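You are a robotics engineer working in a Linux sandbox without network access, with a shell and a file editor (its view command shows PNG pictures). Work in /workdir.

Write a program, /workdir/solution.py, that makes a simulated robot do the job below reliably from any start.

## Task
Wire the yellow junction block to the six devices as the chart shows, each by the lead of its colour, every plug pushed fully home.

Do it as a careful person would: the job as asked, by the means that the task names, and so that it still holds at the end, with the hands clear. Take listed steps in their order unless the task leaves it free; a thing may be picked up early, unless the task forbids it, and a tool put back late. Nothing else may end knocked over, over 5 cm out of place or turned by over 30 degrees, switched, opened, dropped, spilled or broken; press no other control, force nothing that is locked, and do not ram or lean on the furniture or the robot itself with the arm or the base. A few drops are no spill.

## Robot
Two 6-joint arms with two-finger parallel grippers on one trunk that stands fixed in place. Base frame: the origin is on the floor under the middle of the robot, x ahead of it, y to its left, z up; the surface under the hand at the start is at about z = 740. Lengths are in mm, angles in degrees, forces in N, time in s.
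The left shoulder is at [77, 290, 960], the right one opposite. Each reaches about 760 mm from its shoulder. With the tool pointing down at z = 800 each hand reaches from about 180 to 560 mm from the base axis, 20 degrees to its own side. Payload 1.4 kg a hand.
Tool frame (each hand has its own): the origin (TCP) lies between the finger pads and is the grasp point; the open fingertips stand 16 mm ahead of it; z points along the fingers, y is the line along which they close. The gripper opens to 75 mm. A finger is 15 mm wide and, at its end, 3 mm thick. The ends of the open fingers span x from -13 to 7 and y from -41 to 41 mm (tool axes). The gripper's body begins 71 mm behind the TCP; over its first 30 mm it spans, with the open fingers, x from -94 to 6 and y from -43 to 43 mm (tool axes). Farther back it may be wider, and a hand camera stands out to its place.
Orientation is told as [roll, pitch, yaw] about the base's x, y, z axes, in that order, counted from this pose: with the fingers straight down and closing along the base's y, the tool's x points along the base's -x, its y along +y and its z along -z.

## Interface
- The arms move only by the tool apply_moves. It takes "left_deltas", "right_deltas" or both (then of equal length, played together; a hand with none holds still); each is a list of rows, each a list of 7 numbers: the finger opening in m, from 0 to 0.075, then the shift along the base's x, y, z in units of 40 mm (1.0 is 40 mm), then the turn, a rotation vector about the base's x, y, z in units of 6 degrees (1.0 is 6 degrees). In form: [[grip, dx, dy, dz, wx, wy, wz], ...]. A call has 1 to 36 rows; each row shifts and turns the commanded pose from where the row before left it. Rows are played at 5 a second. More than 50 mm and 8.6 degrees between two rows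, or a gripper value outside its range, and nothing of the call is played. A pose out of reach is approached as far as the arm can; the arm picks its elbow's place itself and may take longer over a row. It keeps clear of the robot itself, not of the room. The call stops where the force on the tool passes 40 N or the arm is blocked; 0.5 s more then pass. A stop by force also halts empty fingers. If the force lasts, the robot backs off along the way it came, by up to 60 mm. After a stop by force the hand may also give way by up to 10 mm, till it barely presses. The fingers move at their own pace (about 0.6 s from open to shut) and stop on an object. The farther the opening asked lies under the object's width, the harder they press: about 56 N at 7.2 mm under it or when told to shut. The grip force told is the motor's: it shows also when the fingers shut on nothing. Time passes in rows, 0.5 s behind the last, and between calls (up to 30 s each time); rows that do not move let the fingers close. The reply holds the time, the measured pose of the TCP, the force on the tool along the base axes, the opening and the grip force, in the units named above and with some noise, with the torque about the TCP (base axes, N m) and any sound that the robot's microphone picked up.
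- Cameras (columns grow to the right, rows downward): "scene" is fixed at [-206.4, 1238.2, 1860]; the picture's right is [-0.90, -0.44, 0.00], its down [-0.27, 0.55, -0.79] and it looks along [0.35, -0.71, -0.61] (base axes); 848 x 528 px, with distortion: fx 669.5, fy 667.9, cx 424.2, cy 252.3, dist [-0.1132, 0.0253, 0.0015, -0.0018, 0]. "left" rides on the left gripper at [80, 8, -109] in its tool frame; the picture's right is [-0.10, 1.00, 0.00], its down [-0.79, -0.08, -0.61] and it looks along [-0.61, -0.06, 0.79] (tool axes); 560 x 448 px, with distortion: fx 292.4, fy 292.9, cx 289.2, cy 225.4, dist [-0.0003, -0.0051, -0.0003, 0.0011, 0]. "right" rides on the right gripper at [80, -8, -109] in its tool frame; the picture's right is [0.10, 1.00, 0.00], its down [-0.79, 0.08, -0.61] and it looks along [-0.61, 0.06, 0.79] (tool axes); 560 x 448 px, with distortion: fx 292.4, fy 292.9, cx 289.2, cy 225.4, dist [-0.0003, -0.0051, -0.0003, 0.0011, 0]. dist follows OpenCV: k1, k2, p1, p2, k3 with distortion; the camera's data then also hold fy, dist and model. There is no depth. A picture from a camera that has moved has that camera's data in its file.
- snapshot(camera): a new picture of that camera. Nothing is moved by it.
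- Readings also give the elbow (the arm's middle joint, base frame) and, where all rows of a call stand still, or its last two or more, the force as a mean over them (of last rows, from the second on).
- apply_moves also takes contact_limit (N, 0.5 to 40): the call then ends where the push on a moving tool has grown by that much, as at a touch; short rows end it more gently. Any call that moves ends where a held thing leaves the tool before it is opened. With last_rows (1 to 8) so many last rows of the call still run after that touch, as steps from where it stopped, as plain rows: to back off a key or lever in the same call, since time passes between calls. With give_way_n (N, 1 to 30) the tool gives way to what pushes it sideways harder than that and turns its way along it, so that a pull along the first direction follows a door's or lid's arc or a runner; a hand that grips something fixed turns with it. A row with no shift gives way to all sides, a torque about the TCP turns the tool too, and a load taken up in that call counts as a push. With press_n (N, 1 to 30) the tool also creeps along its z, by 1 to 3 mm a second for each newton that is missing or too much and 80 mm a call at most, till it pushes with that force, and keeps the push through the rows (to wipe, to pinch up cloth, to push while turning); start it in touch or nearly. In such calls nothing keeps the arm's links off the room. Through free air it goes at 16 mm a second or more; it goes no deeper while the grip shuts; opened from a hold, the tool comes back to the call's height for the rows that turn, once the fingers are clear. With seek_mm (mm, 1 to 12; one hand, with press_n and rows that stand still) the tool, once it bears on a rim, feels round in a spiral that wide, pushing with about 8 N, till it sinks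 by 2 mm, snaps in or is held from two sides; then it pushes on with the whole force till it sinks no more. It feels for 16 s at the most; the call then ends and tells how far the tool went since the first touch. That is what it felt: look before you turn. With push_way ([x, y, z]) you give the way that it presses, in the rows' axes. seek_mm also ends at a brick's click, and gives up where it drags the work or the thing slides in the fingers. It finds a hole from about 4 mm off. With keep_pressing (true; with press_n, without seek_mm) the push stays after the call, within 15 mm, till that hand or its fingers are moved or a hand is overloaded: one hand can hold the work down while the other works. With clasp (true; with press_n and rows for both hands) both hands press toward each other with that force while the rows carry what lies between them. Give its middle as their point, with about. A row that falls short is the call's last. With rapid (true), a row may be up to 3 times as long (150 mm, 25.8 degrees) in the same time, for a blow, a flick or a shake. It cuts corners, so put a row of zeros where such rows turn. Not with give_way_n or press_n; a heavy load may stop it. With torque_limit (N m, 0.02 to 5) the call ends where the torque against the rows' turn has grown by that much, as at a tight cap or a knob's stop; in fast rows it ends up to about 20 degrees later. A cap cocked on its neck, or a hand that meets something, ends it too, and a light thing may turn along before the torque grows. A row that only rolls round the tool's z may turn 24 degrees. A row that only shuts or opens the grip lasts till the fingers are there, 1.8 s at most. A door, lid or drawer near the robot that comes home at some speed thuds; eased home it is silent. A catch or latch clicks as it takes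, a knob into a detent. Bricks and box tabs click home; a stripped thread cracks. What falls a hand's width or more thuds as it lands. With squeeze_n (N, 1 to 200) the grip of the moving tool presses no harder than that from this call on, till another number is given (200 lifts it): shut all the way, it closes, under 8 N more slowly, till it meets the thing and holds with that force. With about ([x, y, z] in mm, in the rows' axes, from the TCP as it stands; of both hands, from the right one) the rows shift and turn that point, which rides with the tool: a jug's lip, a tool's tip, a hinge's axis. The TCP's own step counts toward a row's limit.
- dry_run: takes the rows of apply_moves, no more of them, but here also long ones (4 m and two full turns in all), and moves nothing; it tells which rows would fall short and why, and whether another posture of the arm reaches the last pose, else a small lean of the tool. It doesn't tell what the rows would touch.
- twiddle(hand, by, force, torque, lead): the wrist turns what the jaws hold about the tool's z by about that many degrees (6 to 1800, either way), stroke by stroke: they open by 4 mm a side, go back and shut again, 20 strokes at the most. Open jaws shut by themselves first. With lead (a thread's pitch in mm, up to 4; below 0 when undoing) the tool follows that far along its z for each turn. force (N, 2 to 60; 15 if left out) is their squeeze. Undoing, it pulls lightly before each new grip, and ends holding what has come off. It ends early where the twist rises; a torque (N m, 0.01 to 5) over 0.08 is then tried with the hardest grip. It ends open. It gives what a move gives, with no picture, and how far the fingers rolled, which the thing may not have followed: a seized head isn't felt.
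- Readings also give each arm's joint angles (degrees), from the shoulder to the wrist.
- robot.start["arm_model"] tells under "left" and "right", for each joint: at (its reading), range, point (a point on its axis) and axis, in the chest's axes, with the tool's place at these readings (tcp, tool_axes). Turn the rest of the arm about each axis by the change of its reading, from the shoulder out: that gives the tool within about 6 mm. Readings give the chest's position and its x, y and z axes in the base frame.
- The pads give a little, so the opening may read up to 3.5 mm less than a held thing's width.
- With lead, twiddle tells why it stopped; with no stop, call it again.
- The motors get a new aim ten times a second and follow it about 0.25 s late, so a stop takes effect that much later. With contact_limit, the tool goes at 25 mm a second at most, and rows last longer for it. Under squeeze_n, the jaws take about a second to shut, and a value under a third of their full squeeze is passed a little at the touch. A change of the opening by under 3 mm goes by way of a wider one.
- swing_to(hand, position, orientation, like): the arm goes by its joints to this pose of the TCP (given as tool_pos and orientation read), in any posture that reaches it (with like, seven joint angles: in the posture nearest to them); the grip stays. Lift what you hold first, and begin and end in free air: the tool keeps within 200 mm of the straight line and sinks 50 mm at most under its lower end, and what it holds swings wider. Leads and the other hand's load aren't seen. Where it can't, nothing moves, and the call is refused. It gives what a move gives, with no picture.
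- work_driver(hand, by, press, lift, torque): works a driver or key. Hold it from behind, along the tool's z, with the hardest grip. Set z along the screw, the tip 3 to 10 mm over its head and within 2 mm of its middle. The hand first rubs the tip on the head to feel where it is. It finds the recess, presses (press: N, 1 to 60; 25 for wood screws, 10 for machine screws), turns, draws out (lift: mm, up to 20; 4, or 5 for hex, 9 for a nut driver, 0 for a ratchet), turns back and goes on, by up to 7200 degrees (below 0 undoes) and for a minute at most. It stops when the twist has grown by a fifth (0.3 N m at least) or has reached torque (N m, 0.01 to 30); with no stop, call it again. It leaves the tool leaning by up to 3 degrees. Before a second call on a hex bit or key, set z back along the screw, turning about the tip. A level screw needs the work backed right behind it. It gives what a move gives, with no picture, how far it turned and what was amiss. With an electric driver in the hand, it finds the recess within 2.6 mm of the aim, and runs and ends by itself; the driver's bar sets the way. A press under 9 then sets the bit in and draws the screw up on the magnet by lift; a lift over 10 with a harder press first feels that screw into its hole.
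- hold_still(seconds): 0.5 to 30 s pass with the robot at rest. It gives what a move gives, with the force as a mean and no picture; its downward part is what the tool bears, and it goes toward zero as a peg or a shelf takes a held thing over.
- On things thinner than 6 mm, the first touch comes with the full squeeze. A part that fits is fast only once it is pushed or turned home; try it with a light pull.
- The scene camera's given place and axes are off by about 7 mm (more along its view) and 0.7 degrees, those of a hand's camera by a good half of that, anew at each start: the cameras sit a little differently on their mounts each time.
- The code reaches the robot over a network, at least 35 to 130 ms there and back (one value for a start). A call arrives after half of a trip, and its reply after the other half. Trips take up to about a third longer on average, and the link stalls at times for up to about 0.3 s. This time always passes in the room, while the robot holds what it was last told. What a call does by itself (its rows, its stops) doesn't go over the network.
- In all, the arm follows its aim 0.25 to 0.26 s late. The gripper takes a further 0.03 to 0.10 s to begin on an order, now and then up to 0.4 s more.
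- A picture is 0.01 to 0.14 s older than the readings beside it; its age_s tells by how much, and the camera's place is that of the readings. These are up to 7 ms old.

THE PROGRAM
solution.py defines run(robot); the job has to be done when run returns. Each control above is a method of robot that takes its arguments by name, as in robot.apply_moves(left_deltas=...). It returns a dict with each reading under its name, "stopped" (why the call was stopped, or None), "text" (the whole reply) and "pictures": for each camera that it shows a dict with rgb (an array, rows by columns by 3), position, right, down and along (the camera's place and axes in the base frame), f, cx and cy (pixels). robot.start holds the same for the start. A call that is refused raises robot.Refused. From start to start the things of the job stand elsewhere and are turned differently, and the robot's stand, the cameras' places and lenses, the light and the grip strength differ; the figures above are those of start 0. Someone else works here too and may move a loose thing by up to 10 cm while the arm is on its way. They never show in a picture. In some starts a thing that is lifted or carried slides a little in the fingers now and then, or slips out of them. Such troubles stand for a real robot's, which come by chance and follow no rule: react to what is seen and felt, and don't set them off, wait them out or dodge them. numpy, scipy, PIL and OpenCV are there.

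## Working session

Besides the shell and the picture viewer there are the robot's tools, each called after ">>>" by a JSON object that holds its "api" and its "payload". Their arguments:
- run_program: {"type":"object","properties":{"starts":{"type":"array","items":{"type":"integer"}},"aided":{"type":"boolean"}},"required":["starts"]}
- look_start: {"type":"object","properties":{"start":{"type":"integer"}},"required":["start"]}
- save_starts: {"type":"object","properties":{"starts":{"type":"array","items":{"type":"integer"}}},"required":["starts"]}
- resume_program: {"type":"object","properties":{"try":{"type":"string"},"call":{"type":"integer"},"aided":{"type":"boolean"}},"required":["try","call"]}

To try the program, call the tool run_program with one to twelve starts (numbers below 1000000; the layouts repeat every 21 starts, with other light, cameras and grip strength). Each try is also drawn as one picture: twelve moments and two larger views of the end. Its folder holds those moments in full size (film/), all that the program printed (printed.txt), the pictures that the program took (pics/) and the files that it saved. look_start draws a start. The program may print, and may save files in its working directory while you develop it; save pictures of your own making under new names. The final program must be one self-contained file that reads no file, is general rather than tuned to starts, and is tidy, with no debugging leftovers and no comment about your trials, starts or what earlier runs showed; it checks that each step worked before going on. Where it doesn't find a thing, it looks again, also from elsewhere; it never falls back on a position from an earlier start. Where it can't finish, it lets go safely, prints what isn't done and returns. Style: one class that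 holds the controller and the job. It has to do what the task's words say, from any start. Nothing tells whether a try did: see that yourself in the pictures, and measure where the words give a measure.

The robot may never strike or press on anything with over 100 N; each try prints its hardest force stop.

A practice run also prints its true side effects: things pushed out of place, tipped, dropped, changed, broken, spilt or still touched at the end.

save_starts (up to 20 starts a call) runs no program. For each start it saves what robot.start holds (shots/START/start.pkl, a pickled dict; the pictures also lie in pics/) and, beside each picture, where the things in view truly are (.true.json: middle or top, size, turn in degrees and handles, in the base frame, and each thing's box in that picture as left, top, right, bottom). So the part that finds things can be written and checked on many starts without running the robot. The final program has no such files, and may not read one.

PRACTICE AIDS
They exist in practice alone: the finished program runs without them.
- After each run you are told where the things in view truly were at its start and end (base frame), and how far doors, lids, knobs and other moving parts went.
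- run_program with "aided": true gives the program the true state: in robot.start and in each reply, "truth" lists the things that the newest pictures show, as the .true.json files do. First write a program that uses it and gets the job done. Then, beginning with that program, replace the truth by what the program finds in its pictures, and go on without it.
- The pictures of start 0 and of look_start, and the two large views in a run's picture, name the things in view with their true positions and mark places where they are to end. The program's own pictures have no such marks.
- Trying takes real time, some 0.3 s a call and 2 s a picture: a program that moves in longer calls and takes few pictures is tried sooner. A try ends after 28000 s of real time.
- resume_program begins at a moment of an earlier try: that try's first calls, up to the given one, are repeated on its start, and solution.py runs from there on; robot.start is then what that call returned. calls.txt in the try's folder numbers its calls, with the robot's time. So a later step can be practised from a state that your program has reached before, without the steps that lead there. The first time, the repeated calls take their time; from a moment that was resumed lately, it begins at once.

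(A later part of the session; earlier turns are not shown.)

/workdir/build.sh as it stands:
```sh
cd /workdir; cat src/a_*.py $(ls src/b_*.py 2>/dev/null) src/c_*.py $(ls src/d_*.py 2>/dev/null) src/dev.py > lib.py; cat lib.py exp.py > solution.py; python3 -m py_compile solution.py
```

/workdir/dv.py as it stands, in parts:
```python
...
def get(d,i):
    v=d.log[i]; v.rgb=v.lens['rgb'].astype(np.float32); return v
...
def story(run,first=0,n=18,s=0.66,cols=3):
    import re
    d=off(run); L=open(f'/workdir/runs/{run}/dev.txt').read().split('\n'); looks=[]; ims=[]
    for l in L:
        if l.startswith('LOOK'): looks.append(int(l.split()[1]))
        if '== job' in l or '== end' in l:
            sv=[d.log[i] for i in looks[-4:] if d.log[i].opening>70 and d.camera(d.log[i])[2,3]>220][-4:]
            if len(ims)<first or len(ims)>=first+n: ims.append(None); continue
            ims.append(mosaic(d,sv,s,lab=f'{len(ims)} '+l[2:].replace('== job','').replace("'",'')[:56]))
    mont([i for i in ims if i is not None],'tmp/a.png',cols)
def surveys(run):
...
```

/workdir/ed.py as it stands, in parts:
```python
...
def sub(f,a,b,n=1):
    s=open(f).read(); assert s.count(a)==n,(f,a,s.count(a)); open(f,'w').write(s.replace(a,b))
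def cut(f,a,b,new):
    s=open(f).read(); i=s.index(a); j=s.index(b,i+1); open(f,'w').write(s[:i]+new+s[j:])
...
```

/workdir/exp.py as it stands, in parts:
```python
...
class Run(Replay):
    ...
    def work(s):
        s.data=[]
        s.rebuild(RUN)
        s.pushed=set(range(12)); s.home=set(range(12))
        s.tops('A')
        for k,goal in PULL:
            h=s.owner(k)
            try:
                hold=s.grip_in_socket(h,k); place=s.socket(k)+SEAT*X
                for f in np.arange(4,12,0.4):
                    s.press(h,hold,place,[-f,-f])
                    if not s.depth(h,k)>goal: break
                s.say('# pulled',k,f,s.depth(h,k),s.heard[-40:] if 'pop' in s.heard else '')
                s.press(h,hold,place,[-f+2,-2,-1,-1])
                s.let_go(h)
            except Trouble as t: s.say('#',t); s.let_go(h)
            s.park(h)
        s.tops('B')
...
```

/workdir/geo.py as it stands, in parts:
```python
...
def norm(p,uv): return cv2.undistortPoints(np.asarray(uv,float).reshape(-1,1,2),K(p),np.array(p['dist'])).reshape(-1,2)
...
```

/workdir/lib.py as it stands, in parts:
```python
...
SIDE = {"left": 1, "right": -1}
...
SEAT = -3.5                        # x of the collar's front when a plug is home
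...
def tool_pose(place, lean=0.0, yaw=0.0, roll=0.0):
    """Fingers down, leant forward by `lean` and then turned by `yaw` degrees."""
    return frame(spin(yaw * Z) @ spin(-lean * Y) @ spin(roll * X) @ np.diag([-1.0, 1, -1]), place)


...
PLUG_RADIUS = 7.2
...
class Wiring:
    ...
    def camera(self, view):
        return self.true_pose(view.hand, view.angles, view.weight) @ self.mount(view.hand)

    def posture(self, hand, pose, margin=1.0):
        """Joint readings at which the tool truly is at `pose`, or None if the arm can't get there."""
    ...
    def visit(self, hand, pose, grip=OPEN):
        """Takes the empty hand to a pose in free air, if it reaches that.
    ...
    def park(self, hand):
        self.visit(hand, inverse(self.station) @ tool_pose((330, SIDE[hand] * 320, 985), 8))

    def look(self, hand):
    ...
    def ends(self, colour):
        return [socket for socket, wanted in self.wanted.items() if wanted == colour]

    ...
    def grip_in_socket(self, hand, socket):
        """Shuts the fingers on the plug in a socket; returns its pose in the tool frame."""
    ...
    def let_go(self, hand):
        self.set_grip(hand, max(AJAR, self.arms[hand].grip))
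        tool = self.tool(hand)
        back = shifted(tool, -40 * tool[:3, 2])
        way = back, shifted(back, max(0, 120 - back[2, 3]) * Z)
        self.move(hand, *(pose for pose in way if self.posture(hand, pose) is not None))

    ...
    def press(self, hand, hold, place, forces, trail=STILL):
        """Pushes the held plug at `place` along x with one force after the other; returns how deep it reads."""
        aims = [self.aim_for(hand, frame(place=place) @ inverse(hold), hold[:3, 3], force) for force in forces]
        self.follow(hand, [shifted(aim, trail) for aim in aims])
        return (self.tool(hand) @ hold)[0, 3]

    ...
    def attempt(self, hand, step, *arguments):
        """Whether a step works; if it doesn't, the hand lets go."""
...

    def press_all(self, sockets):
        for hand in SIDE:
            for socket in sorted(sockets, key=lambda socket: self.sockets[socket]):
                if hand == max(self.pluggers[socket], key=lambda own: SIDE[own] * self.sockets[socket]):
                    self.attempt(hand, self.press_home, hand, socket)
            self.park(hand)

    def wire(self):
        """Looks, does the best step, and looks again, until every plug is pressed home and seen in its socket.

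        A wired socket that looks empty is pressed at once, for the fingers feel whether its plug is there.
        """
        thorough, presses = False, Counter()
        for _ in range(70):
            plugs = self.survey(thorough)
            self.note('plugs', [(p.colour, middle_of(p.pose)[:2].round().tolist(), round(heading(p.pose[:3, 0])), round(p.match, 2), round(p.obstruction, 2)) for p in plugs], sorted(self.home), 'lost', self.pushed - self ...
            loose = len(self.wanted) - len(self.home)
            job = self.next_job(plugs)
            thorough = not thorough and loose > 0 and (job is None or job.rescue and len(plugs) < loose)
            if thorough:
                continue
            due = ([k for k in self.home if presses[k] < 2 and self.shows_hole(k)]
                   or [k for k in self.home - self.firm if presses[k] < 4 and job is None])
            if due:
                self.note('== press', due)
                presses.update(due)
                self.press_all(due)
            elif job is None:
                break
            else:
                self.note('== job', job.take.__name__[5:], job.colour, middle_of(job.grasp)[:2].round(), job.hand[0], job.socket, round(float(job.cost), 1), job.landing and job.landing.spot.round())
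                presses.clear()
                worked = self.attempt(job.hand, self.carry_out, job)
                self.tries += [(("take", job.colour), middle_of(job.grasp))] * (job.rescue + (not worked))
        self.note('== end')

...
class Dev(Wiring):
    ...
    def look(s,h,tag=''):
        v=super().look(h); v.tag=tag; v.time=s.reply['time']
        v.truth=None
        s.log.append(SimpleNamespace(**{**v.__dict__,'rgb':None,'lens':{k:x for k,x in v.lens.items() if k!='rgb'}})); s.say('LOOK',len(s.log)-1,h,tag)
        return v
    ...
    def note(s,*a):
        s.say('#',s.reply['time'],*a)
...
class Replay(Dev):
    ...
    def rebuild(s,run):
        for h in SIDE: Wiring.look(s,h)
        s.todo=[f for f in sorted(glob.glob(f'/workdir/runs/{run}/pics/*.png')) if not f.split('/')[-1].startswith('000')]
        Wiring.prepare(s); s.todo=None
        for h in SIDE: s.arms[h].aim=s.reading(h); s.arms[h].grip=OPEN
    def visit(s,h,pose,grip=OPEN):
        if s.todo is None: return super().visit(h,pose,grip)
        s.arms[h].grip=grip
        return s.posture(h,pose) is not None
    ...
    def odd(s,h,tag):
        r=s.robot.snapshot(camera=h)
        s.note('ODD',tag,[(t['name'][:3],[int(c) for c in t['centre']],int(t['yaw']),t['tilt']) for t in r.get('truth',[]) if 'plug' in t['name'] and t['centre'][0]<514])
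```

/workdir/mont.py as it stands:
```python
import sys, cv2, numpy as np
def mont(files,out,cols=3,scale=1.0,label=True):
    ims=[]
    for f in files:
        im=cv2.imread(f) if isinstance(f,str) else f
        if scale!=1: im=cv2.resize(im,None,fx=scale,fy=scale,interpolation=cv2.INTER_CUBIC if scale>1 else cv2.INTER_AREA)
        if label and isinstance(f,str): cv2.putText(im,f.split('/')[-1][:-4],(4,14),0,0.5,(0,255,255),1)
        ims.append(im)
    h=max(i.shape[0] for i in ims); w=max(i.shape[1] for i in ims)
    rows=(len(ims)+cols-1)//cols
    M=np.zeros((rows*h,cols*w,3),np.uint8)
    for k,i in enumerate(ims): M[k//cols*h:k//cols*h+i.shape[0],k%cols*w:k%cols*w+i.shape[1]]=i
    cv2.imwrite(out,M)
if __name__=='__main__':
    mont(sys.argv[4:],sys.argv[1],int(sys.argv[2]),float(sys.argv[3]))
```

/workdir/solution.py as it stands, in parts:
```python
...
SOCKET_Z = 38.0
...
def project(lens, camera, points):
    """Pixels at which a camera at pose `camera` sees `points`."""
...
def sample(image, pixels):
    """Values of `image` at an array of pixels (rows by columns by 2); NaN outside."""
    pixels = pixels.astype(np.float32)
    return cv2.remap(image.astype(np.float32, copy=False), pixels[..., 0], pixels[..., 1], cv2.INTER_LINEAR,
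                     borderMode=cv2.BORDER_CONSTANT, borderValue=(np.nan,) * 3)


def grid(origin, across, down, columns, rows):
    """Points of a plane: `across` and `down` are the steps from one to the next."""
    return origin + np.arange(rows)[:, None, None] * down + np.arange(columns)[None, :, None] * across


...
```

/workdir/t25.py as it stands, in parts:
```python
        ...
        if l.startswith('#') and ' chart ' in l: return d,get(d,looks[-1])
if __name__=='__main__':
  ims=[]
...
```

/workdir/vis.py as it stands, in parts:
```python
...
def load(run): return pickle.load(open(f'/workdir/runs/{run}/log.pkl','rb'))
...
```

```bash
cd /workdir && cp solution_final_v2.py solution.py; grep -v '^  t\|^LOOK' runs/032*/dev.txt | cut -c1-330
```

```text
# 1178.3 chart ['grey', 'orange', 'green', 'purple', 'black', 'yellow'] [-191.  344.  268.  191. -345. -268.] [0.97 0.98 0.98 0.93 0.96 0.96] 0.25
A [(2, 'green', 514.0), (1, 'orange', 510.0), (0, 'grey', 514.0), (7, 'purple', 514.0), (6, 'green', 514.0), (11, 'orange', 512.0), (3, 'purple', 514.0), (4, 'black', 514.0), (5, 'yellow', nan), (9, 'grey', 514.0), (8, 'yellow', 514.0), (10, 'black', 514.0)]
# 1225.2 width 13.2
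# pulled 4 8.000000000000004 512.0 
# 1251.6 width 12.4
# pulled 5 4.0 nan 
# 1266.1 width 12.4
# pulled 9 9.200000000000005 511.0 
# 1294.5 width 12.7
# pulled 10 7.200000000000003 512.0 
B [(2, 'green', 514.0), (1, 'orange', 510.0), (0, 'grey', 514.0), (7, 'purple', 514.0), (6, 'green', 514.0), (11, 'orange', 512.0), (3, 'purple', 514.0), (4, 'black', 512.0), (5, 'yellow', nan), (9, 'grey', 511.0), (8, 'yellow', 514.0), (10, 'black', 512.0)]
```

```bash
cd /workdir && sed -i 's/if not s.depth(h,k)>goal: break/z=s.depth(h,k)\n                    if z<=goal or (np.isnan(z) and f>8.3): break/' exp_depth.py && cat > setexp.sh <<'EOF'
cd /workdir; (echo "RUN='$1'; PULL=$2"; cat exp_depth.py) > exp.py; sh build.sh
EOF
sh setexp.sh 029_start706 "[(0,512),(5,511),(6,511),(8,512),(7,512)]"
```

```text
(no output)
```

>>> {"api": "resume_program", "payload": {"try": "029_start706", "call": 543, "aided": true}}

```text
start 706: the program ran to its end; ended at 1355 s after 217 calls; force stops 0; side effects: none; picture: runs/033_start706/film.png
truly, at the start (base frame, mm): grey lead middle [296.0, -85.0, 746.0]; grey plug middle [397.0, 3.0, 747.0], turned -72.0 degrees; grey plug middle [437.0, -71.0, 747.0], turned -67.0 degrees; orange lead middle [329.0, 288.0, 743.0]; orange plug middle [469.0, 280.0, 747.0], turned -112.0 degrees; orange plug middle [436.0, 203.0, 747.0], turned -109.0 degrees; green lead middle [336.0, -292.0, 743.0]; green plug middle [474.0, -271.0, 747.0], turned -101.0 degrees; green plug middle [458.0, -353.0, 747.0], turned -101.0 degrees; purple lead middle [327.0, 322.0, 746.0]; purple plug middle [421.0, 415.0, 747.0], turned -65.0 degrees; purple plug middle [462.0, 358.0, 747.0], turned -61.0 degrees; black lead middle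 [340.0, 125.0, 743.0]; black plug middle [478.0, 142.0, 747.0], turned -100.0 degrees; black plug middle [463.0, 59.0, 747.0], turned -100.0 degrees; yellow lead middle [295.0, -135.0, 743.0]
truly, at the end (base frame, mm): grey lead middle [410.0, -21.0, 771.0]; grey plug middle [513.0, -166.0, 779.0], turned -90.0 degrees; grey plug middle [512.0, 119.0, 780.0], turned -89.0 degrees; orange lead middle [404.0, 225.0, 759.0]; orange plug middle [514.0, 370.0, 780.0], turned -90.0 degrees; orange plug middle [514.0, 82.0, 780.0], turned -90.0 degrees; green lead middle [396.0, 165.0, 759.0]; green plug middle [511.0, 293.0, 780.0], turned -90.0 degrees; green plug middle [514.0, 44.0, 780.0], turned -90.0 degrees; purple lead middle [393.0, 118.0, 772.0]; purple plug middle [514.0, 6.0, 780.0], turned -90.0 degrees; purple plug middle [511.0, 216.0, 780.0], turned 90.0 degrees; black lead middle [404.0, -178.0, 758.0]; black plug middle [514.0, -32.0, 779.0], turned -90.0 degrees; black plug middle [514.0, -320.0, 780.0], turned -90.0 degrees; yellow lead middle [395.0, -166.0, 775.0]
```

```bash
cd /workdir && sh setexp.sh 029_start709 "[(2,512),(4,511),(11,511),(9,512),(3,512)]"
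```

```text
(no output)
```

>>> {"api": "resume_program", "payload": {"try": "029_start709", "call": 602, "aided": true}}

```text
start 709: the program ran to its end; ended at 1513 s after 211 calls; force stops 0; side effects: none; picture: runs/034_start709/film.png
truly, at the start (base frame, mm): grey lead middle [312.0, -60.0, 744.0]; grey plug middle [435.0, 5.0, 747.0], turned -80.0 degrees; grey plug middle [450.0, -78.0, 747.0], turned -80.0 degrees; orange lead middle [280.0, 207.0, 744.0]; orange plug middle [411.0, 252.0, 747.0], turned -88.0 degrees; orange plug middle [414.0, 169.0, 747.0], turned -89.0 degrees; green lead middle [349.0, -343.0, 743.0]; green plug middle [470.0, -274.0, 747.0], turned -78.0 degrees; green plug middle [488.0, -356.0, 747.0], turned -78.0 degrees; purple lead middle [344.0, 378.0, 743.0]; purple plug middle [482.0, 384.0, 747.0], turned -105.0 degrees; purple plug middle [460.0, 303.0, 747.0], turned -105.0 degrees; black lead middle [348.0, 160.0, 743.0]; black plug middle [484.0, 178.0, 747.0], turned -99.0 degrees; black plug middle [471.0, 95.0, 747.0], turned -99.0 degrees; yellow lead middle [299.0, -90.0, 743.0]
truly, at the end (base frame, mm): grey lead middle [403.0, -23.0, 758.0]; grey plug middle [514.0, 120.0, 780.0], turned -90.0 degrees; grey plug middle [512.0, -166.0, 780.0], turned -90.0 degrees; orange lead middle [421.0, 237.0, 769.0]; orange plug middle [514.0, 82.0, 780.0], turned -90.0 degrees; orange plug middle [511.0, 370.0, 780.0], turned 90.0 degrees; green lead middle [395.0, 165.0, 767.0]; green plug middle [514.0, 293.0, 781.0], turned -89.0 degrees; green plug middle [512.0, 44.0, 780.0], turned -90.0 degrees; purple lead middle [405.0, 113.0, 773.0]; purple plug middle [511.0, 6.0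, 780.0], turned 90.0 degrees; purple plug middle [514.0, 216.0, 780.0], turned -90.0 degrees; black lead middle [405.0, -170.0, 771.0]; black plug middle [514.0, -320.0, 780.0], turned -90.0 degrees; black plug middle [511.0, -32.0, 780.0], turned 90.0 degrees; yellow lead middle [409.0, -155.0, 760.0]
```

```bash
cd /workdir && sh setexp.sh 029_start710 "[(1,512),(0,511),(10,511),(5,512),(6,512)]"
```

```text
(no output)
```

>>> {"api": "resume_program", "payload": {"try": "029_start710", "call": 529, "aided": true}}

```text
start 710: the program ran to its end; ended at 1281 s after 195 calls; force stops 0; side effects: none; picture: runs/035_start710/film.png
truly, at the start (base frame, mm): grey lead middle [284.0, -37.0, 743.0]; grey plug middle [414.0, 3.0, 747.0], turned -97.0 degrees; grey plug middle [417.0, -83.0, 747.0], turned -90.0 degrees; orange lead middle [272.0, 185.0, 745.0]; orange plug middle [386.0, 263.0, 747.0], turned -69.0 degrees; orange plug middle [405.0, 198.0, 747.0], turned -73.0 degrees; green lead middle [273.0, -279.0, 743.0]; green plug middle [411.0, -263.0, 747.0], turned -101.0 degrees; green plug middle [395.0, -346.0, 747.0], turned -101.0 degrees; purple lead middle [332.0, 371.0, 743.0]; purple plug middle [458.0, 429.0, 747.0], turned -83.0 degrees; purple plug middle [469.0, 346.0, 747.0], turned -83.0 degrees; black lead middle [308.0, 123.0, 743.0]; black plug middle [444.0, 120.0, 747.0], turned -107.0 degrees; black plug middle [423.0, 42.0, 747.0], turned -106.0 degrees; yellow lead middle [261.0, -59.0, 744.0]
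truly, at the end (base frame, mm): grey lead middle [406.0, -19.0, 765.0]; grey plug middle [513.0, -166.0, 779.0], turned -91.0 degrees; grey plug middle [511.0, 120.0, 780.0], turned 90.0 degrees; orange lead middle [422.0, 235.0, 770.0]; orange plug middle [512.0, 82.0, 780.0], turned -89.0 degrees; orange plug middle [514.0, 370.0, 780.0], turned 90.0 degrees; green lead middle [395.0, 165.0, 766.0]; green plug middle [512.0, 292.0, 781.0], turned -89.0 degrees; green plug middle [514.0, 44.0, 780.0], turned -90.0 degrees; purple lead middle [405.0, 113.0, 773.0]; purple plug middle [514.0, 6.0, 780.0], turned 90.0 degrees; purple plug middle [514.0, 216.0, 780.0], turned -90.0 degrees; black lead middle [406.0, -180.0, 765.0]; black plug middle [511.0, -320.0, 780.0], turned 89.0 degrees; black plug middle [514.0, -32.0, 780.0], turned -90.0 degrees; yellow lead middle [407.0, -157.0, 760.0]
```

```bash
cd /workdir && sh setexp.sh 029_start711 "[(4,512),(3,511),(8,511),(10,512),(11,512)]"
```

```text
(no output)
```

>>> {"api": "resume_program", "payload": {"try": "029_start711", "call": 600, "aided": true}}

```text
start 711: the program ran to its end; ended at 1477 s after 197 calls; force stops 0; side effects: none; picture: runs/036_start711/film.png
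truly, at the start (base frame, mm): grey lead middle [335.0, -115.0, 744.0]; grey plug middle [444.0, -25.0, 747.0], turned -62.0 degrees; grey plug middle [467.0, -98.0, 747.0], turned -65.0 degrees; orange lead middle [267.0, 180.0, 744.0]; orange plug middle [403.0, 202.0, 747.0], turned -99.0 degrees; orange plug middle [391.0, 118.0, 747.0], turned -99.0 degrees; green lead middle [262.0, -352.0, 743.0]; green plug middle [372.0, -268.0, 747.0], turned -70.0 degrees; green plug middle [400.0, -347.0, 747.0], turned -70.0 degrees; purple lead middle [275.0, 380.0, 743.0]; purple plug middle [405.0, 428.0, 747.0], turned -87.0 degrees; purple plug middle [409.0, 344.0, 747.0], turned -87.0 degrees; black lead middle [345.0, 125.0, 743.0]; black plug middle [477.0, 166.0, 747.0], turned -90.0 degrees; black plug middle [477.0, 82.0, 747.0], turned -91.0 degrees; yellow lead middle [336.0, -203.0, 744.0]
truly, at the end (base frame, mm): grey lead middle [404.0, -24.0, 769.0]; grey plug middle [514.0, 120.0, 780.0], turned 90.0 degrees; grey plug middle [514.0, -166.0, 780.0], turned -91.0 degrees; orange lead middle [403.0, 226.0, 759.0]; orange plug middle [512.0, 370.0, 780.0], turned -90.0 degrees; orange plug middle [513.0, 82.0, 779.0], turned -91.0 degrees; green lead middle [396.0, 168.0, 762.0]; green plug middle [514.0, 293.0, 780.0], turned -90.0 degrees; green plug middle [514.0, 44.0, 780.0], turned -90.0 degrees; purple lead middle [390.0, 113.0, 758.0]; purple plug middle [514.0, 216.0, 780.0], turned -90.0 degrees; purple plug middle [511.0, 6.0, 780.0], turned -91.0 degrees; black lead middle [402.0, -176.0, 761.0]; black plug middle [512.0, -32.0, 780.0], turned -91.0 degrees; black plug middle [512.0, -320.0, 780.0], turned -90.0 degrees; yellow lead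 middle [394.0, -168.0, 768.0]
```

```bash
cd /workdir && cp solution_final_v2.py solution.py; ls runs | tail -5; for r in runs/03[3-6]*; do grep '^# pulled\|^# [a-z]' $r/dev.txt | cut -c1-60 | tr '\n' ';'; echo; done
```

```text
032_start703
033_start706
034_start709
035_start710
036_start711
# pulled 0 8.400000000000004 nan ;# pulled 5 8.400000000000004 nan ;# pulled 6 8.400000000000004 nan ;# pulled 8 8.400000000000004 nan ;# pulled 7 8.400000000000004 nan ;
# pulled 2 8.400000000000004 512.0 ;# pulled 4 8.400000000000004 511.0 ;# pulled 11 8.400000000000004 511.0 ;# pulled 9 7.600000000000003 512.0 ;# pulled 3 8.400000000000004 511.0 ;
# pulled 1 8.000000000000004 512.0 ;# pulled 0 8.000000000000004 511.0 ;# pulled 10 6.8000000000000025 511.0 ;# pulled 5 8.400000000000004 nan ;# pulled 6 6.8000000000000025 512.0 ;
# pulled 4 8.400000000000004 512.0 ;# pulled 3 8.000000000000004 511.0 ;# pulled 8 7.600000000000003 511.0 ;# pulled 10 7.200000000000003 512.0 ;# pulled 11 7.200000000000003 512.0 ;
```

```bash
cd /workdir; md5sum solution.py solution_final_v2.py; cat > t33.py <<'EOF'
from dv import *
import glob
D=[]
for r in sorted(glob.glob('runs/03[2-6]*')):
    for tag,k,c,socks,lens,cam,tr in pickle.load(open(r+'/data.pkl','rb')):
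        D.append(SimpleNamespace(run=r[-3:],tag=tag,k=k,c=c,y=socks[k],socks=socks,lens=lens,cam=cam,tr=tr))
def truth(v):
    t=[w.tr[v.k] for w in D if w.run==v.run and w.tag==v.tag and np.isfinite(w.tr[v.k])]
    if t: return t[0]
    if v.run=='706':
        return {0:512,6:511,7:511,5:np.nan,8:np.nan,9:513}.get(v.k,514) if v.tag=='B' else (513 if v.k==9 else 514)
    return np.nan
if __name__=='__main__':
    rows=[]
    for run in ('703','706','709','710','711'):
        tiles=[]
        for v in [v for v in D if v.run==run and v.tag=='B']:
            s=4
            pts=grid(np.array([0,v.y+16,SOCKET_Z+7]),-Y/s,-X/s,32*s,40*s)
            im=np.nan_to_num(sample(v.lens['rgb'].astype(np.float32),project(v.lens,v.cam,pts)))
            im=np.ascontiguousarray((np.clip((im/255)**.7*1.1,0,1)*255).astype(np.uint8)[...,::-1])
            y=int(14.8*s); cv2.line(im,(0,y),(24,y),(0,255,255),1)
            cv2.putText(im,f'{truth(v):.0f}',(2,14),0,.45,(255,255,255),1)
            tiles.append(im)
        rows.append(np.hstack(tiles))
    cv2.imwrite('tmp/a.png',np.vstack(rows))
EOF
python3 t33.py
```

```text
5f2f5496f20e9865747bac2562eb4da8  solution.py
5f2f5496f20e9865747bac2562eb4da8  solution_final_v2.pyTraceback (most recent call last):
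  File "/workdir/t33.py", line 26, in <module>
    cv2.imwrite('tmp/a.png',np.vstack(rows))
                            ~~~~~~~~~^^^^^^
    return _nx.concatenate(arrs, 0, dtype=dtype, casting=casting)
           ~~~~~~~~~~~~~~~^^^^^^^^^^^^^^^^^^^^^^^^^^^^^^^^^^^^^^^
ValueError: all the input array dimensions except for the concatenation axis must match exactly, but along dimension 1, the array at index 0 has size 1536 and the array at index 2 has size 1408
```

View /workdir/tmp/a.png

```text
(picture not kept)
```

```bash
cd /workdir && sed -i 's/        rows.append(np.hstack(tiles))/        print(run,[v.k for v in D if v.run==run and v.tag=="B"]); rows.append(np.hstack(tiles+[tiles[0]*0]*(12-len(tiles))))/' t33.py && python3 t33.py && cat > t34.py <<'EOF'
from t33 import *
def edge(v):
    xs=np.arange(-26,-7,0.25)
    pts=grid(np.array([xs[0],v.y-2,SOCKET_Z+7]),Y,X/4,5,len(xs))
    prof=np.log(sample(v.lens['rgb'].astype(np.float32),project(v.lens,v.cam,pts)).mean(1)+3)
    sm=cv2.GaussianBlur(prof,(1,0),0,sigmaY=2.5)
    g=np.linalg.norm(np.gradient(sm,axis=0),axis=1)*4
    return xs[g.argmax()],g.max()
from collections import defaultdict
by=defaultdict(list)
for run in ('703','706','709','710','711'):
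    for tag in 'AB':
        V=[v for v in D if v.run==run and v.tag==tag]; e=np.array([edge(v) for v in V]); m=np.median(e[:,0]) if tag=='A' else m
        print(run,tag,m,' '.join(f'{v.k}{v.c[:3]}:{truth(v)-514:.0f}/{x-m:.1f}({g:.2f})' for v,(x,g) in zip(V,e)))
        for v,(x,g) in zip(V,e): by[str(truth(v))].append((x,x-m))
for k in sorted(by): a=np.array(by[k]); print(k,len(a),'abs',a[:,0].mean().round(2),a[:,0].std().round(2),a[:,0].min(),a[:,0].max(),'rel',a[:,1].mean().round(2),a[:,1].std().round(2),a[:,1].min(),a[:,1].max())
EOF
python3 t34.py
```

```text
703 [2, 1, 0, 7, 6, 11, 3, 4, 5, 9, 8, 10]
706 [2, 1, 0, 8, 7, 11, 3, 4, 5, 9, 6, 10]
709 [2, 1, 0, 7, 8, 11, 4, 5, 9, 6, 10]
710 [2, 1, 0, 7, 6, 11, 4, 5, 9, 8, 10]
711 [2, 1, 0, 7, 6, 11, 4, 5, 9, 8, 10]
703 A -11.0 2gre:0/0.0(0.45) 1ora:-4/-4.0(0.66) 0gre:0/0.8(0.93) 7pur:0/0.5(0.54) 6gre:0/-0.5(0.35) 11ora:-2/0.0(0.68) 3pur:0/0.8(0.53) 4bla:0/0.2(0.26) 5yel:0/0.8(0.60) 9gre:0/-0.5(0.67) 8yel:0/0.0(0.93) 10bla:0/-0.2(0.34)
703 B -11.0 2gre:0/0.5(0.45) 1ora:-4/-4.2(0.51) 0gre:0/1.5(0.86) 7pur:0/0.2(0.56) 6gre:0/-0.5(0.40) 11ora:-2/0.8(0.68) 3pur:0/1.5(0.52) 4bla:-2/-1.8(0.20) 5yel:-1/0.0(0.67) 9gre:-3/-3.2(0.56) 8yel:0/0.2(0.93) 10bla:-2/-2.0(0.35)
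706 A -12.375 2gre:0/0.4(0.57) 1ora:0/0.9(0.68) 0gre:0/0.9(0.89) 8pur:0/0.6(0.62) 7gre:0/1.4(0.51) 11ora:0/0.6(0.81) 3pur:0/-0.9(0.45) 4bla:0/-0.4(0.39) 5yel:0/-0.4(1.00) 9gre:-1/-2.4(0.56) 6yel:0/-1.6(0.95) 10bla:0/-1.9(0.42)
706 B -12.375 2gre:0/-0.1(0.53) 1ora:0/0.9(0.68) 0gre:-2/-0.9(0.83) 8pur:nan/-1.6(0.53) 7gre:-3/-1.1(0.67) 11ora:0/0.1(0.79) 3pur:0/-0.9(0.47) 4bla:0/-0.1(0.34) 5yel:nan/-3.1(0.73) 9gre:-1/-2.4(0.67) 6yel:-3/-4.1(0.75) 10bla:0/-1.9(0.44)
709 A -11.25 2gre:0/-0.5(0.29) 1ora:0/0.0(0.28) 0gre:0/0.2(0.53) 7pur:0/0.5(0.32) 8gre:0/1.0(0.37) 11ora:0/0.2(0.64) 4bla:0/1.0(0.21) 5yel:nan/-0.2(0.54) 9gre:0/-0.5(0.59) 6yel:nan/-0.2(0.65) 10bla:0/-1.0(0.38)
709 B -11.25 2gre:-2/-1.8(0.24) 1ora:0/-0.2(0.32) 0gre:0/0.0(0.50) 7pur:0/-0.5(0.39) 8gre:0/1.5(0.33) 11ora:-3/-2.2(0.48) 4bla:-3/-2.2(0.21) 5yel:nan/-0.2(0.61) 9gre:-2/-2.0(0.53) 6yel:nan/0.0(0.74) 10bla:0/-1.0(0.33)
710 A -9.25 2gre:0/-1.2(0.34) 1ora:0/-0.5(0.40) 0gre:0/-0.2(0.54) 7pur:0/0.0(0.38) 6gre:0/1.0(0.26) 11ora:0/1.0(0.36) 4bla:0/-0.2(0.37) 5yel:nan/0.2(0.88) 9gre:-1/-2.0(0.57) 8yel:0/0.2(1.13) 10bla:0/1.0(0.39)
710 B -9.25 2gre:0/-0.8(0.37) 1ora:-2/-1.5(0.37) 0gre:-3/-3.2(0.56) 7pur:0/0.0(0.34) 6gre:-2/0.0(0.39) 11ora:0/1.0(0.37) 4bla:0/-0.8(0.26) 5yel:nan/-3.2(0.82) 9gre:-1/-1.8(0.63) 8yel:0/0.5(0.92) 10bla:-3/-1.0(0.60)
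711 A -10.0 2gre:0/0.0(0.47) 1ora:-1/-0.8(0.55) 0gre:0/0.2(0.66) 7pur:0/0.0(0.47) 6gre:0/0.2(0.47) 11ora:0/0.0(0.70) 4bla:0/0.5(0.27) 5yel:0/-0.5(0.76) 9gre:0/-1.0(0.66) 8yel:0/-0.8(1.03) 10bla:0/0.0(0.44)
711 B -10.0 2gre:0/0.2(0.30) 1ora:-1/-1.2(0.52) 0gre:0/-0.2(0.72) 7pur:0/0.0(0.49) 6gre:0/-0.2(0.55) 11ora:-2/-1.2(0.67) 4bla:-2/-2.0(0.30) 5yel:0/-0.8(0.90) 9gre:0/-0.8(0.77) 8yel:-3/-4.0(0.81) 10bla:-2/-2.5(0.44)
510.0 2 abs -15.12 0.12 -15.25 -15.0 rel -4.12 0.12 -4.25 -4.0
511 2 abs -15.0 1.5 -16.5 -13.5 rel -2.62 1.5 -4.125 -1.125
511.0 6 abs -13.0 1.35 -14.25 -10.25 rel -2.67 0.96 -4.0 -1.0
512 1 abs -13.25 0.0 -13.25 -13.25 rel -0.88 0.0 -0.875 -0.875
512.0 11 abs -11.73 1.25 -13.25 -9.25 rel -1.27 1.0 -2.5 0.75
513 2 abs -14.75 0.0 -14.75 -14.75 rel -2.38 0.0 -2.375 -2.375
513.0 5 abs -11.05 0.19 -11.25 -10.75 rel -1.15 0.72 -2.0 0.0
514 15 abs -12.58 1.02 -14.25 -11.0 rel -0.21 1.02 -1.875 1.375
514.0 62 abs -10.37 0.99 -12.25 -8.25 rel 0.08 0.65 -1.25 1.5
nan 8 abs -12.09 1.83 -15.5 -9.0 rel -1.06 1.33 -3.25 0.25
```

View /workdir/tmp/a.png

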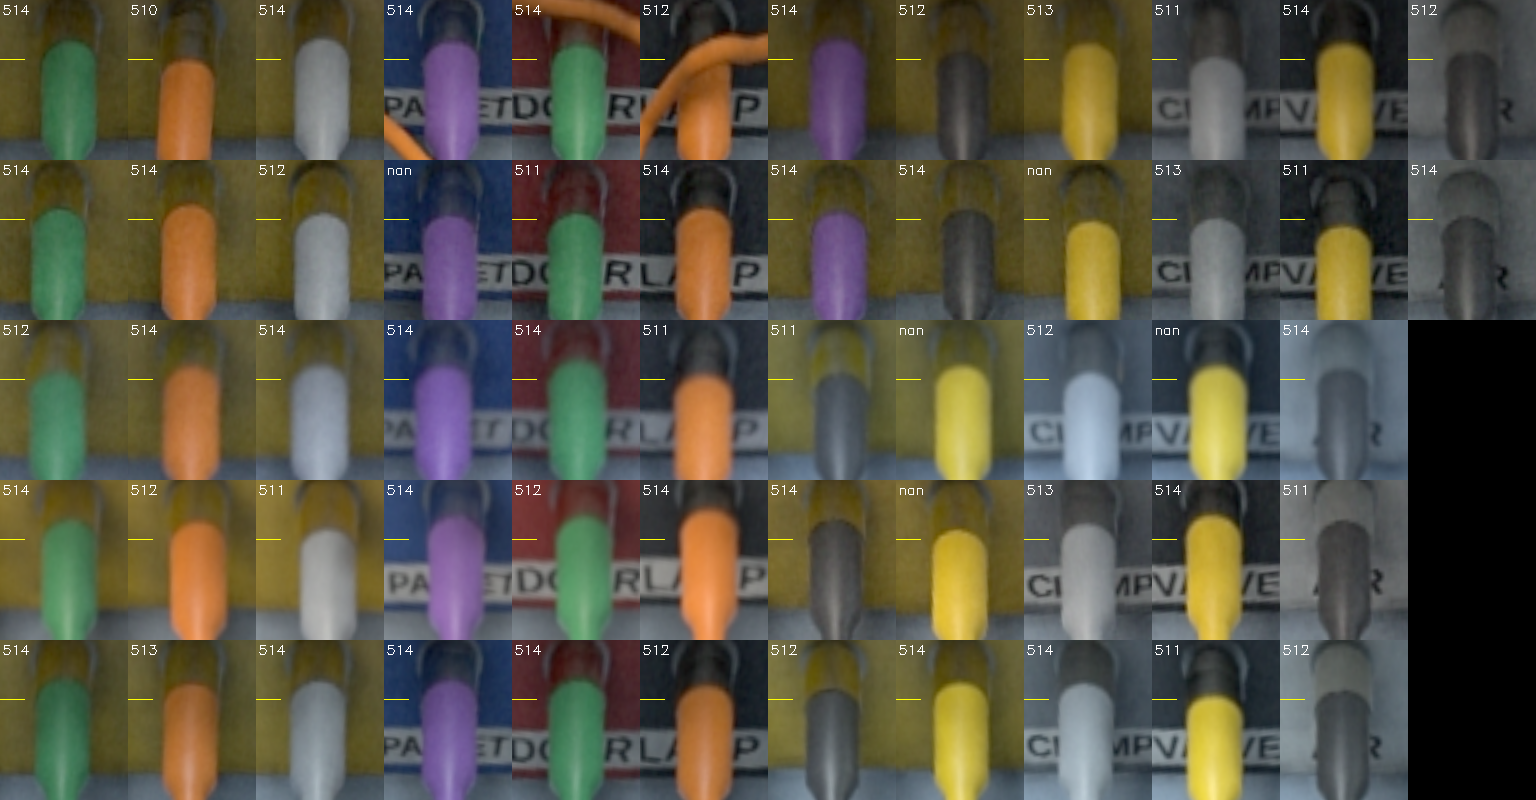

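```bash
cd /workdir && cp -r src src_v6 && cat ed.py | head -20 && grep -n "^def \|^# ---" src/a_head.py src/b_plug.py | cut -c1-90 | sed -n 18,70p && grep -n -A8 "^def grid\|^def sample" src/a_head.py && cat > t35.py <<'EOF'
exec(open('/workdir/lib.py').read())
import glob
res={}
for f in sorted(glob.glob('runs/02[0-8]*/log.pkl'))+sorted(glob.glob('runs/01[5-9]*/log.pkl')):
    try: st=pickle.load(open(f,'rb'))
    except Exception as e: continue
    d=Dev.__new__(Dev); d.__dict__.update(st)
    if not d.pluggers: continue
    for P in ((-40,110,15),(-30,115,20),(-35,110,20),(-25,115,25)):
        ok=all(d.posture(max(d.pluggers[k],key=lambda o:SIDE[o]*d.sockets[k]),tool_pose((P[0],d.sockets[k],P[1]),P[2])) is not None for k in d.wanted)
        res.setdefault(P,[]).append(ok)
for P,v in res.items(): print(P,sum(v),len(v))
EOF
timeout 300 python3 t35.py
```

```text
import re
def sub(f,a,b,n=1):
    s=open(f).read(); assert s.count(a)==n,(f,a,s.count(a)); open(f,'w').write(s.replace(a,b))
def cut(f,a,b,new):
    s=open(f).read(); i=s.index(a); j=s.index(b,i+1); open(f,'w').write(s[:i]+new+s[j:])
A,B,C,D='src/a_head.py','src/b_plug.py','src/c_ctrl.py','src/d_job.py'
src/a_head.py:142:def project(lens, camera, points):
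src/a_head.py:154:def rays(lens, camera, pixels):
src/a_head.py:160:def on_plane(lens, camera, pixels, normal, offset):
src/a_head.py:166:def sample(image, pixels):
src/a_head.py:173:def grid(origin, across, down, columns, rows):
src/a_head.py:178:def peaks(score, radius, least):
src/a_head.py:185:def find_rings(patch, scale):
src/a_head.py:226:def rings_in(lens, camera, left=520, right=-520, margin=25):
src/a_head.py:234:def find_hole(patch, scale, reach):
src/a_head.py:247:def find_block_row(points):
src/a_head.py:260:def find_fingertip(grey, near):
src/b_plug.py:3:# ---------------------------------------------------------------- plugs i
src/b_plug.py:20:def tint_of(rgb):
src/b_plug.py:25:def ramp(value, low, high):
src/b_plug.py:29:def finger_corners(opening, side):
src/b_plug.py:36:def hand_mask(lens, mount, opening):
src/b_plug.py:46:def bench_tint(tint, on_bench):
src/b_plug.py:57:def sight_of(lens, camera, hidden):
src/b_plug.py:85:def seen_at(sight, image, points):
src/b_plug.py:90:def window_on(sight, plug, colour, reach):
src/b_plug.py:104:def silhouette(window, plug):
src/b_plug.py:122:def plug_misfit(window, plug):
src/b_plug.py:128:def plug_doubt(window, plug):
src/b_plug.py:134:def plug_match(sight, plug, colour):
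src/b_plug.py:148:def fit_plug(sight, guess, colour, may_tilt):
src/b_plug.py:167:def find_plugs(sight, around, reach, colours, may_tilt=False):
src/b_plug.py:187:def lying(middle, yaw):
src/b_plug.py:192:def middle_of(plug):
src/b_plug.py:196:def distinct(plugs):
src/b_plug.py:206:def turned(plug, angle):
src/b_plug.py:211:def tilted(plug, angle):
src/b_plug.py:216:def held(lean, along=HOLD_AT, height=TOUCH_Z):
src/b_plug.py:222:def loop_between(first, second):
src/b_plug.py:230:def occupied(sights, points, colour):
src/b_plug.py:237:def is_solid(sights, plug):
src/b_plug.py:242:def obstruction(sights, pose, colour):
src/b_plug.py:257:def between_plugs(grasp, plugs):
src/b_plug.py:269:def cable_pieces(sights, colour):
166:def sample(image, pixels):
167-    """Values of `image` at an array of pixels (rows by columns by 2); NaN outside."""
168-    pixels = pixels.astype(np.float32)
169-    return cv2.remap(image.astype(np.float32, copy=False), pixels[..., 0], pixels[..., 1], cv2.INTER_LINEAR,
170-                     borderMode=cv2.BORDER_CONSTANT, borderValue=(np.nan,) * 3)
171-
172-
173:def grid(origin, across, down, columns, rows):
174-    """Points of a plane: `across` and `down` are the steps from one to the next."""
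175-    return origin + np.arange(rows)[:, None, None] * down + np.arange(columns)[None, :, None] * across
176-
177-
178-def peaks(score, radius, least):
179-    """Rows and columns of the local maxima of `score`, best first."""
180-    top = cv2.dilate(score, np.ones((2 * radius + 1,) * 2, np.uint8))
181-    found = np.argwhere((score >= top) & (score > least))
(-40, 110, 15) 28 37
(-30, 115, 20) 37 37
(-35, 110, 20) 37 37
(-25, 115, 25) 37 37
```

```bash
cd /workdir && python3 - <<'EOF'
from ed import *
sub(B,'''def finger_corners(opening, side):''','''def sharpest_step(strip):
    """The row at which a strip of a picture changes most in colour."""
    tint = cv2.GaussianBlur(np.log(strip.mean(1) + 3), (1, 0), 0, sigmaY=2.5)
    return np.linalg.norm(np.gradient(tint, axis=0), axis=1).argmax()


def finger_corners(opening, side):''')
cut(D,'    def press_all(self, sockets):','    def wire(self):','''    def served_by(self, hand, sockets):
        """Those of the sockets that this hand is best placed for, in their order along the bench."""
        return [socket for socket in sorted(sockets, key=lambda socket: self.sockets[socket])
                if hand == max(self.pluggers[socket], key=lambda own: SIDE[own] * self.sockets[socket])]

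    def depths(self, sockets):
        """How deep the plugs in these sockets look from above, going by where each collar ends."""
        depths = {}
        for hand in SIDE:
            for socket in self.served_by(hand, sockets):
                if self.visit(hand, tool_pose((-35, self.sockets[socket], 110), 20)):
                    view = self.look(hand)
                    top = grid(self.socket(socket) + (-25, -2, PLUG_RADIUS), Y, X / 4, 5, 80)
                    depths[socket] = sharpest_step(sample(view.rgb, project(view.lens, self.camera(view), top))) / 4
            self.park(hand)
        self.note('depths', {k: float(v) for k, v in depths.items()})
        return depths

    def press_all(self, sockets, watched):
        """Presses plugs home. That may tug at other leads: a watched plug that is seen to move back is due again."""
        before = self.depths(watched)
        for hand in SIDE:
            for socket in self.served_by(hand, sockets):
                self.attempt(hand, self.press_home, hand, socket)
            self.park(hand)
        self.firm -= {socket for socket, depth in self.depths(watched).items() if depth < before[socket] - 1.2}

''')
sub(D,'self.press_all(due)','self.press_all(due, () if job else self.home)')
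sub(D,'presses[k] < 4 and job is None','presses[k] < 5 and job is None')
EOF
cat > exp.py <<'EOF'
class Run(Replay):
    tugged=False
    def press_home(s,h,k):
        super().press_home(h,k)
        if k==5 and not s.tugged:
            s.tugged=True
            hold=s.grip_in_socket(h,8); place=s.socket(8)+SEAT*X
            s.press(h,hold,place,[-4,-5,-6,-7,-7.5,-8,-8,-8.4,-8.4,-8.4,-6,-2,-1,-1]); s.let_go(h)
            s.odd(h,'tugged')
    def press_all(s,due,watched):
        super().press_all(due,watched); s.odd('left','after round'); s.odd('right','after round')
    def work(s):
        s.rebuild('029_start703')
        s.pushed=set(range(12)); s.home=set(range(12))
        s.wire()
        s.note('firm',s.firm,'home',s.home)
def run(robot):
    Run(robot).work()
EOF
sh build.sh; python3 - <<'EOF'
import sys; sys.path.insert(0,'/workdir')
from t33 import *
for run in ('703','710'):
  for tag in 'AB':
    print([float(sharpest_step(sample(v.lens['rgb'].astype(np.float32),project(v.lens,v.cam,grid(np.array([0,v.y,SOCKET_Z])+(-25,-2,PLUG_RADIUS),Y,X/4,5,80))))/4) for v in D if v.run==run and v.tag==tag])
EOF
```

```text
[13.75, 9.75, 14.5, 14.25, 13.25, 13.75, 14.5, 14.25, 14.5, 13.5, 14.0, 13.5]
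[14.25, 9.5, 15.25, 14.25, 18.75, 14.75, 15.25, 12.25, 14.0, 10.5, 14.0, 11.75]
[14.5, 15.0, 15.25, 15.5, 17.5, 17.5, 15.25, 15.75, 13.5, 15.75, 17.0]
[14.75, 14.0, 12.5, 15.5, 15.75, 17.5, 15.0, 12.25, 13.75, 16.0, 14.75]
```

>>> {"api": "resume_program", "payload": {"try": "029_start703", "call": 443, "aided": true}}

```text
start 703: the program ran to its end; ended at 2006 s after 619 calls; force stops 2, the hardest at 40 N; side effects: none; picture: runs/037_start703/film.png
truly, at the start (base frame, mm): grey lead middle [310.0, 18.0, 744.0]; grey plug middle [443.0, -7.0, 747.0], turned -116.0 degrees; grey plug middle [415.0, -73.0, 747.0], turned -116.0 degrees; orange lead middle [346.0, 242.0, 743.0]; orange plug middle [479.0, 283.0, 747.0], turned -90.0 degrees; orange plug middle [478.0, 199.0, 747.0], turned -90.0 degrees; green lead middle [266.0, -354.0, 743.0]; green plug middle [381.0, -276.0, 747.0], turned -74.0 degrees; green plug middle [405.0, -357.0, 747.0], turned -74.0 degrees; purple lead middle [285.0, 364.0, 743.0]; purple plug middle [416.0, 406.0, 747.0], turned -90.0 degrees; purple plug middle [417.0, 322.0, 747.0], turned -90.0 degrees; black lead middle [339.0, 77.0, 744.0]; black plug middle [465.0, 141.0, 747.0], turned -77.0 degrees; black plug middle [471.0, 65.0, 747.0], turned -79.0 degrees; yellow lead middle [341.0, -120.0, 743.0]
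truly, at the end (base frame, mm): grey lead middle [411.0, -19.0, 769.0]; grey plug middle [514.0, -166.0, 779.0], turned -90.0 degrees; grey plug middle [514.0, 120.0, 780.0], turned -89.0 degrees; orange lead middle [478.0, 265.0, 780.0]; orange plug middle [514.0, 370.0, 780.0], turned 28.0 degrees; orange plug middle [514.0, 82.0, 780.0], turned 89.0 degrees; green lead middle [396.0, 167.0, 763.0]; green plug middle [514.0, 293.0, 780.0], turned -90.0 degrees; green plug middle [514.0, 44.0, 780.0], turned -90.0 degrees; purple lead middle [415.0, 108.0, 761.0]; purple plug middle [514.0, 6.0, 779.0], turned -90.0 degrees; purple plug middle [514.0, 216.0, 779.0], turned -90.0 degrees; black lead middle [410.0, -189.0, 774.0]; black plug middle [514.0, -32.0, 779.0], turned 89.0 degrees; black plug middle [514.0, -320.0, 780.0], turned -89.0 degrees; yellow lead middle [396.0, -164.0, 771.0]
Trying again: one orange plug has come out of its socket.
```

```bash
cd /workdir && cp solution_final_v2.py solution.py; grep '^#' runs/037*/dev.txt | grep -v width | cut -c1-260; grep -c 'stopped in' runs/037*/dev.txt
```

```text
# 1007.6 chart ['grey', 'orange', 'green', 'purple', 'black', 'yellow'] [-191.  344.  268.  191. -345. -268.] [0.97 0.98 0.98 0.93 0.96 0.96] 0.25
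# 1031.3 plugs [] [0, 1, 2, 3, 4, 5, 6, 7, 8, 9, 10, 11] lost set() doubt {0, 1, 2, 3, 4, 5, 6, 7, 8, 9, 10, 11}
# 1031.3 == press [0, 1, 2, 3, 4, 5, 6, 7, 8, 9, 10, 11]
# 1059.6 depths {2: 15.0, 1: 14.75, 0: 14.75, 7: 15.0, 6: 13.0, 11: 18.75, 10: 14.0, 8: 13.5, 9: 13.0, 5: 14.0, 4: 16.0, 3: 15.75}
# 1071.6 push home 2 0.4 False
# 1084.2 push home 1 1.0 False
# 1096.7 push home 0 0.3 False
# 1111.2 push home 7 0.5 False
# 1125.5 push home 6 0.7 False
# 1141.5 push home 11 0.3 False
# 1157.1 push home 10 0.3 False
# 1169.8 push home 8 0.4 False
# 1183.0 push home 9 0.5 False
# 1195.3 push home 5 0.5 False
# 1210.0 ODD tugged [('gre', [513, -166, 779], -91, 92), ('ora', [512, 369, 778], 99, 95), ('yel', [511, -243, 780], -97, 90)]
# 1220.3 push home 4 0.8 False
# 1233.3 push home 3 1.5 False
# 1266.8 depths {2: 14.5, 1: 15.0, 0: 15.0, 7: 14.25, 6: 18.0, 11: 15.0, 10: 13.75, 8: 10.75, 9: 13.0, 5: 14.0, 4: 14.0, 3: 14.5}
# 1266.8 ODD after round [('gre', [513, -166, 779], -91, 92), ('ora', [512, 369, 778], 99, 95)]
# 1266.8 ODD after round [('gre', [513, -166, 779], -91, 92), ('ora', [512, 369, 778], 99, 95)]
# 1277.0 plugs [] [0, 1, 2, 3, 4, 5, 6, 7, 8, 9, 10, 11] lost set() doubt {8, 11, 3, 4}
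# 1277.0 == press [8, 11, 3, 4]
# 1305.5 depths {2: 14.0, 1: 14.75, 0: 14.25, 7: 14.25, 6: 18.0, 11: 14.5, 10: 13.25, 8: 11.25, 9: 13.0, 5: 14.0, 4: 13.5, 3: 15.5}
# 1315.5 push home 11 1.5 False
# 1332.9 push home 8 3.2 False
# 1346.6 push home 4 0.5 False
# 1358.2 push home 3 0.8 False
# 1392.2 depths {2: 14.25, 1: 14.25, 0: 14.75, 7: 13.5, 6: 13.5, 11: 11.0, 10: 13.5, 8: 13.5, 9: 12.75, 5: 14.0, 4: 13.75, 3: 15.5}
# 1392.2 ODD after round [('gre', [513, -166, 779], -91, 92), ('ora', [510, 368, 780], -57, 89)]
# 1392.2 ODD after round [('gre', [513, -166, 779], -91, 92), ('ora', [510, 368, 780], -57, 89)]
# 1402.4 plugs [] [0, 1, 2, 3, 4, 5, 6, 7, 8, 9, 10, 11] lost set() doubt {8, 11, 6}
# 1402.4 == press [8, 11, 6]
# 1430.7 depths {2: 14.5, 1: 15.25, 0: 14.75, 7: 14.5, 6: 13.5, 11: 11.0, 10: 13.5, 8: 13.75, 9: 13.25, 5: 14.0, 4: 13.75, 3: 14.5}
# 1440.5 push home 6 0.6 False
# 1452.4 TROUBLE one orange plug has come out of its socket
# 1469.3 push home 8 0.5 False
# 1501.6 depths {2: 14.0, 1: 14.25, 0: 15.25, 7: 14.25, 6: 14.5, 11: 18.25, 10: 14.0, 8: 13.75, 9: 12.75, 5: 14.25, 4: 13.75, 3: 15.25}
# 1501.6 ODD after round [('gre', [513, -166, 779], -91, 92), ('ora', [509, 366, 767], 128, 120)]
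# 1501.6 ODD after round [('gre', [513, -166, 779], -91, 92), ('ora', [509, 366, 767], 128, 120)]
# 1511.8 plugs [] [0, 1, 2, 3, 4, 5, 6, 7, 8, 9, 10] lost set() doubt {0, 1, 2, 3, 4, 5, 6, 7, 9, 10}
# 1534.4 plugs [] [0, 1, 2, 3, 4, 5, 6, 7, 8, 9, 10] lost set() doubt {0, 1, 2, 3, 4, 5, 6, 7, 9, 10}
# 1534.4 == job from_socket orange [-20.  57.] l 1 -2.9 [-90. 347.]
# 1546.7 pull 6 -7.7 False
# 1548.1 pull 10 -10.7 False
# 1549.2 pull 14 -67.1 True
# 1595.5 socket 1 [[0.2, 0.5]]
# 1603.2 push [57.2 39.3] True
# 1605.6 pulled -6.1
# 1621.6 plugs [('orange', [-147.0, 359.0], -117, 0.98, 0.0)] [0, 1, 2, 3, 4, 5, 6, 7, 8, 9, 10] lost set() doubt {0, 1, 2, 3, 4, 5, 6, 7, 8, 9, 10}
# 1621.6 == press [10]
# 1625.4 depths {}
# 1636.4 push home 10 0.4 False
# 1643.4 depths {}
# 1643.4 ODD after round [('gre', [513, -166, 779], -91, 92), ('ora', [384, 382, 747], -26, 90)]
# 1643.4 ODD after round [('gre', [513, -166, 779], -91, 92), ('ora', [384, 382, 747], -26, 90)]
# 1653.5 plugs [('orange', [-146.0, 359.0], -114, 0.98, 0.0)] [0, 1, 2, 3, 4, 5, 6, 7, 8, 9, 10] lost set() doubt {0, 1, 2, 3, 4, 5, 6, 7, 8, 9}
# 1653.5 == job from_socket orange [-20.  57.] l 1 -1.9 [-90. 317.]
# 1663.2 pull 6 -7.7 False
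# 1664.4 pull 10 -10.2 False
# 1665.5 pull 14 -13.1 False
# 1666.7 pull 18 -80.8 True
# 1713.2 socket 1 [[0.5, 0.2]]
# 1718.5 push [57.5 39. ] True
# 1720.9 pulled -6.0
# 1736.9 plugs [('orange', [-141.0, 344.0], -106, 0.98, 0.0)] [0, 1, 2, 3, 4, 5, 6, 7, 8, 9, 10] lost set() doubt {0, 1, 2, 3, 4, 5, 6, 7, 8, 9, 10}
# 1736.9 == job plug orange [-141.  344.] l 11 -5.1 None
# 1742.8 tilt 0.0
# 1748.4 touch height 2.0
# 1758.1 socket 11 [[-0.2, 0.2]]
# 1763.5 push [344.2  39. ] True
# 1765.8 pulled -1.6
# 1782.4 plugs [] [0, 1, 2, 3, 4, 5, 6, 7, 8, 9, 10, 11] lost set() doubt {0, 1, 2, 3, 4, 5, 6, 7, 8, 9, 10, 11}
# 1782.4 == press [0, 1, 2, 3, 4, 5, 6, 7, 8, 9, 10, 11]
# 1810.8 depths {2: 14.5, 1: 14.75, 0: 15.0, 7: 13.75, 6: 14.5, 11: 15.75, 10: 13.5, 8: 14.0, 9: 12.75, 5: 14.0, 4: 14.0, 3: 14.75}
# 1822.9 push home 2 0.8 False
# 1836.5 push home 1 1.1 False
# 1850.2 push home 0 0.5 False
# 1863.1 push home 7 0.5 False
# 1875.8 push home 6 0.7 False
# 1889.7 push home 11 0.4 False
# 1904.2 push home 10 0.5 False
# 1915.8 push home 8 0.4 False
# 1927.3 push home 9 0.7 False
# 1939.2 push home 5 1.0 False
# 1950.5 push home 4 0.3 False
# 1962.2 push home 3 1.1 False
# 1996.0 depths {2: 14.25, 1: 14.75, 0: 14.75, 7: 14.25, 6: 14.75, 11: 15.5, 10: 13.25, 8: 13.75, 9: 13.25, 5: 14.0, 4: 13.75, 3: 14.5}
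# 1996.0 ODD after round []
# 1996.0 ODD after round []
# 2006.1 plugs [] [0, 1, 2, 3, 4, 5, 6, 7, 8, 9, 10, 11] lost set() doubt set()
# 2006.1 == end
# 2006.1 firm {0, 1, 2, 3, 4, 5, 6, 7, 8, 9, 10, 11} home {0, 1, 2, 3, 4, 5, 6, 7, 8, 9, 10, 11}
3
```

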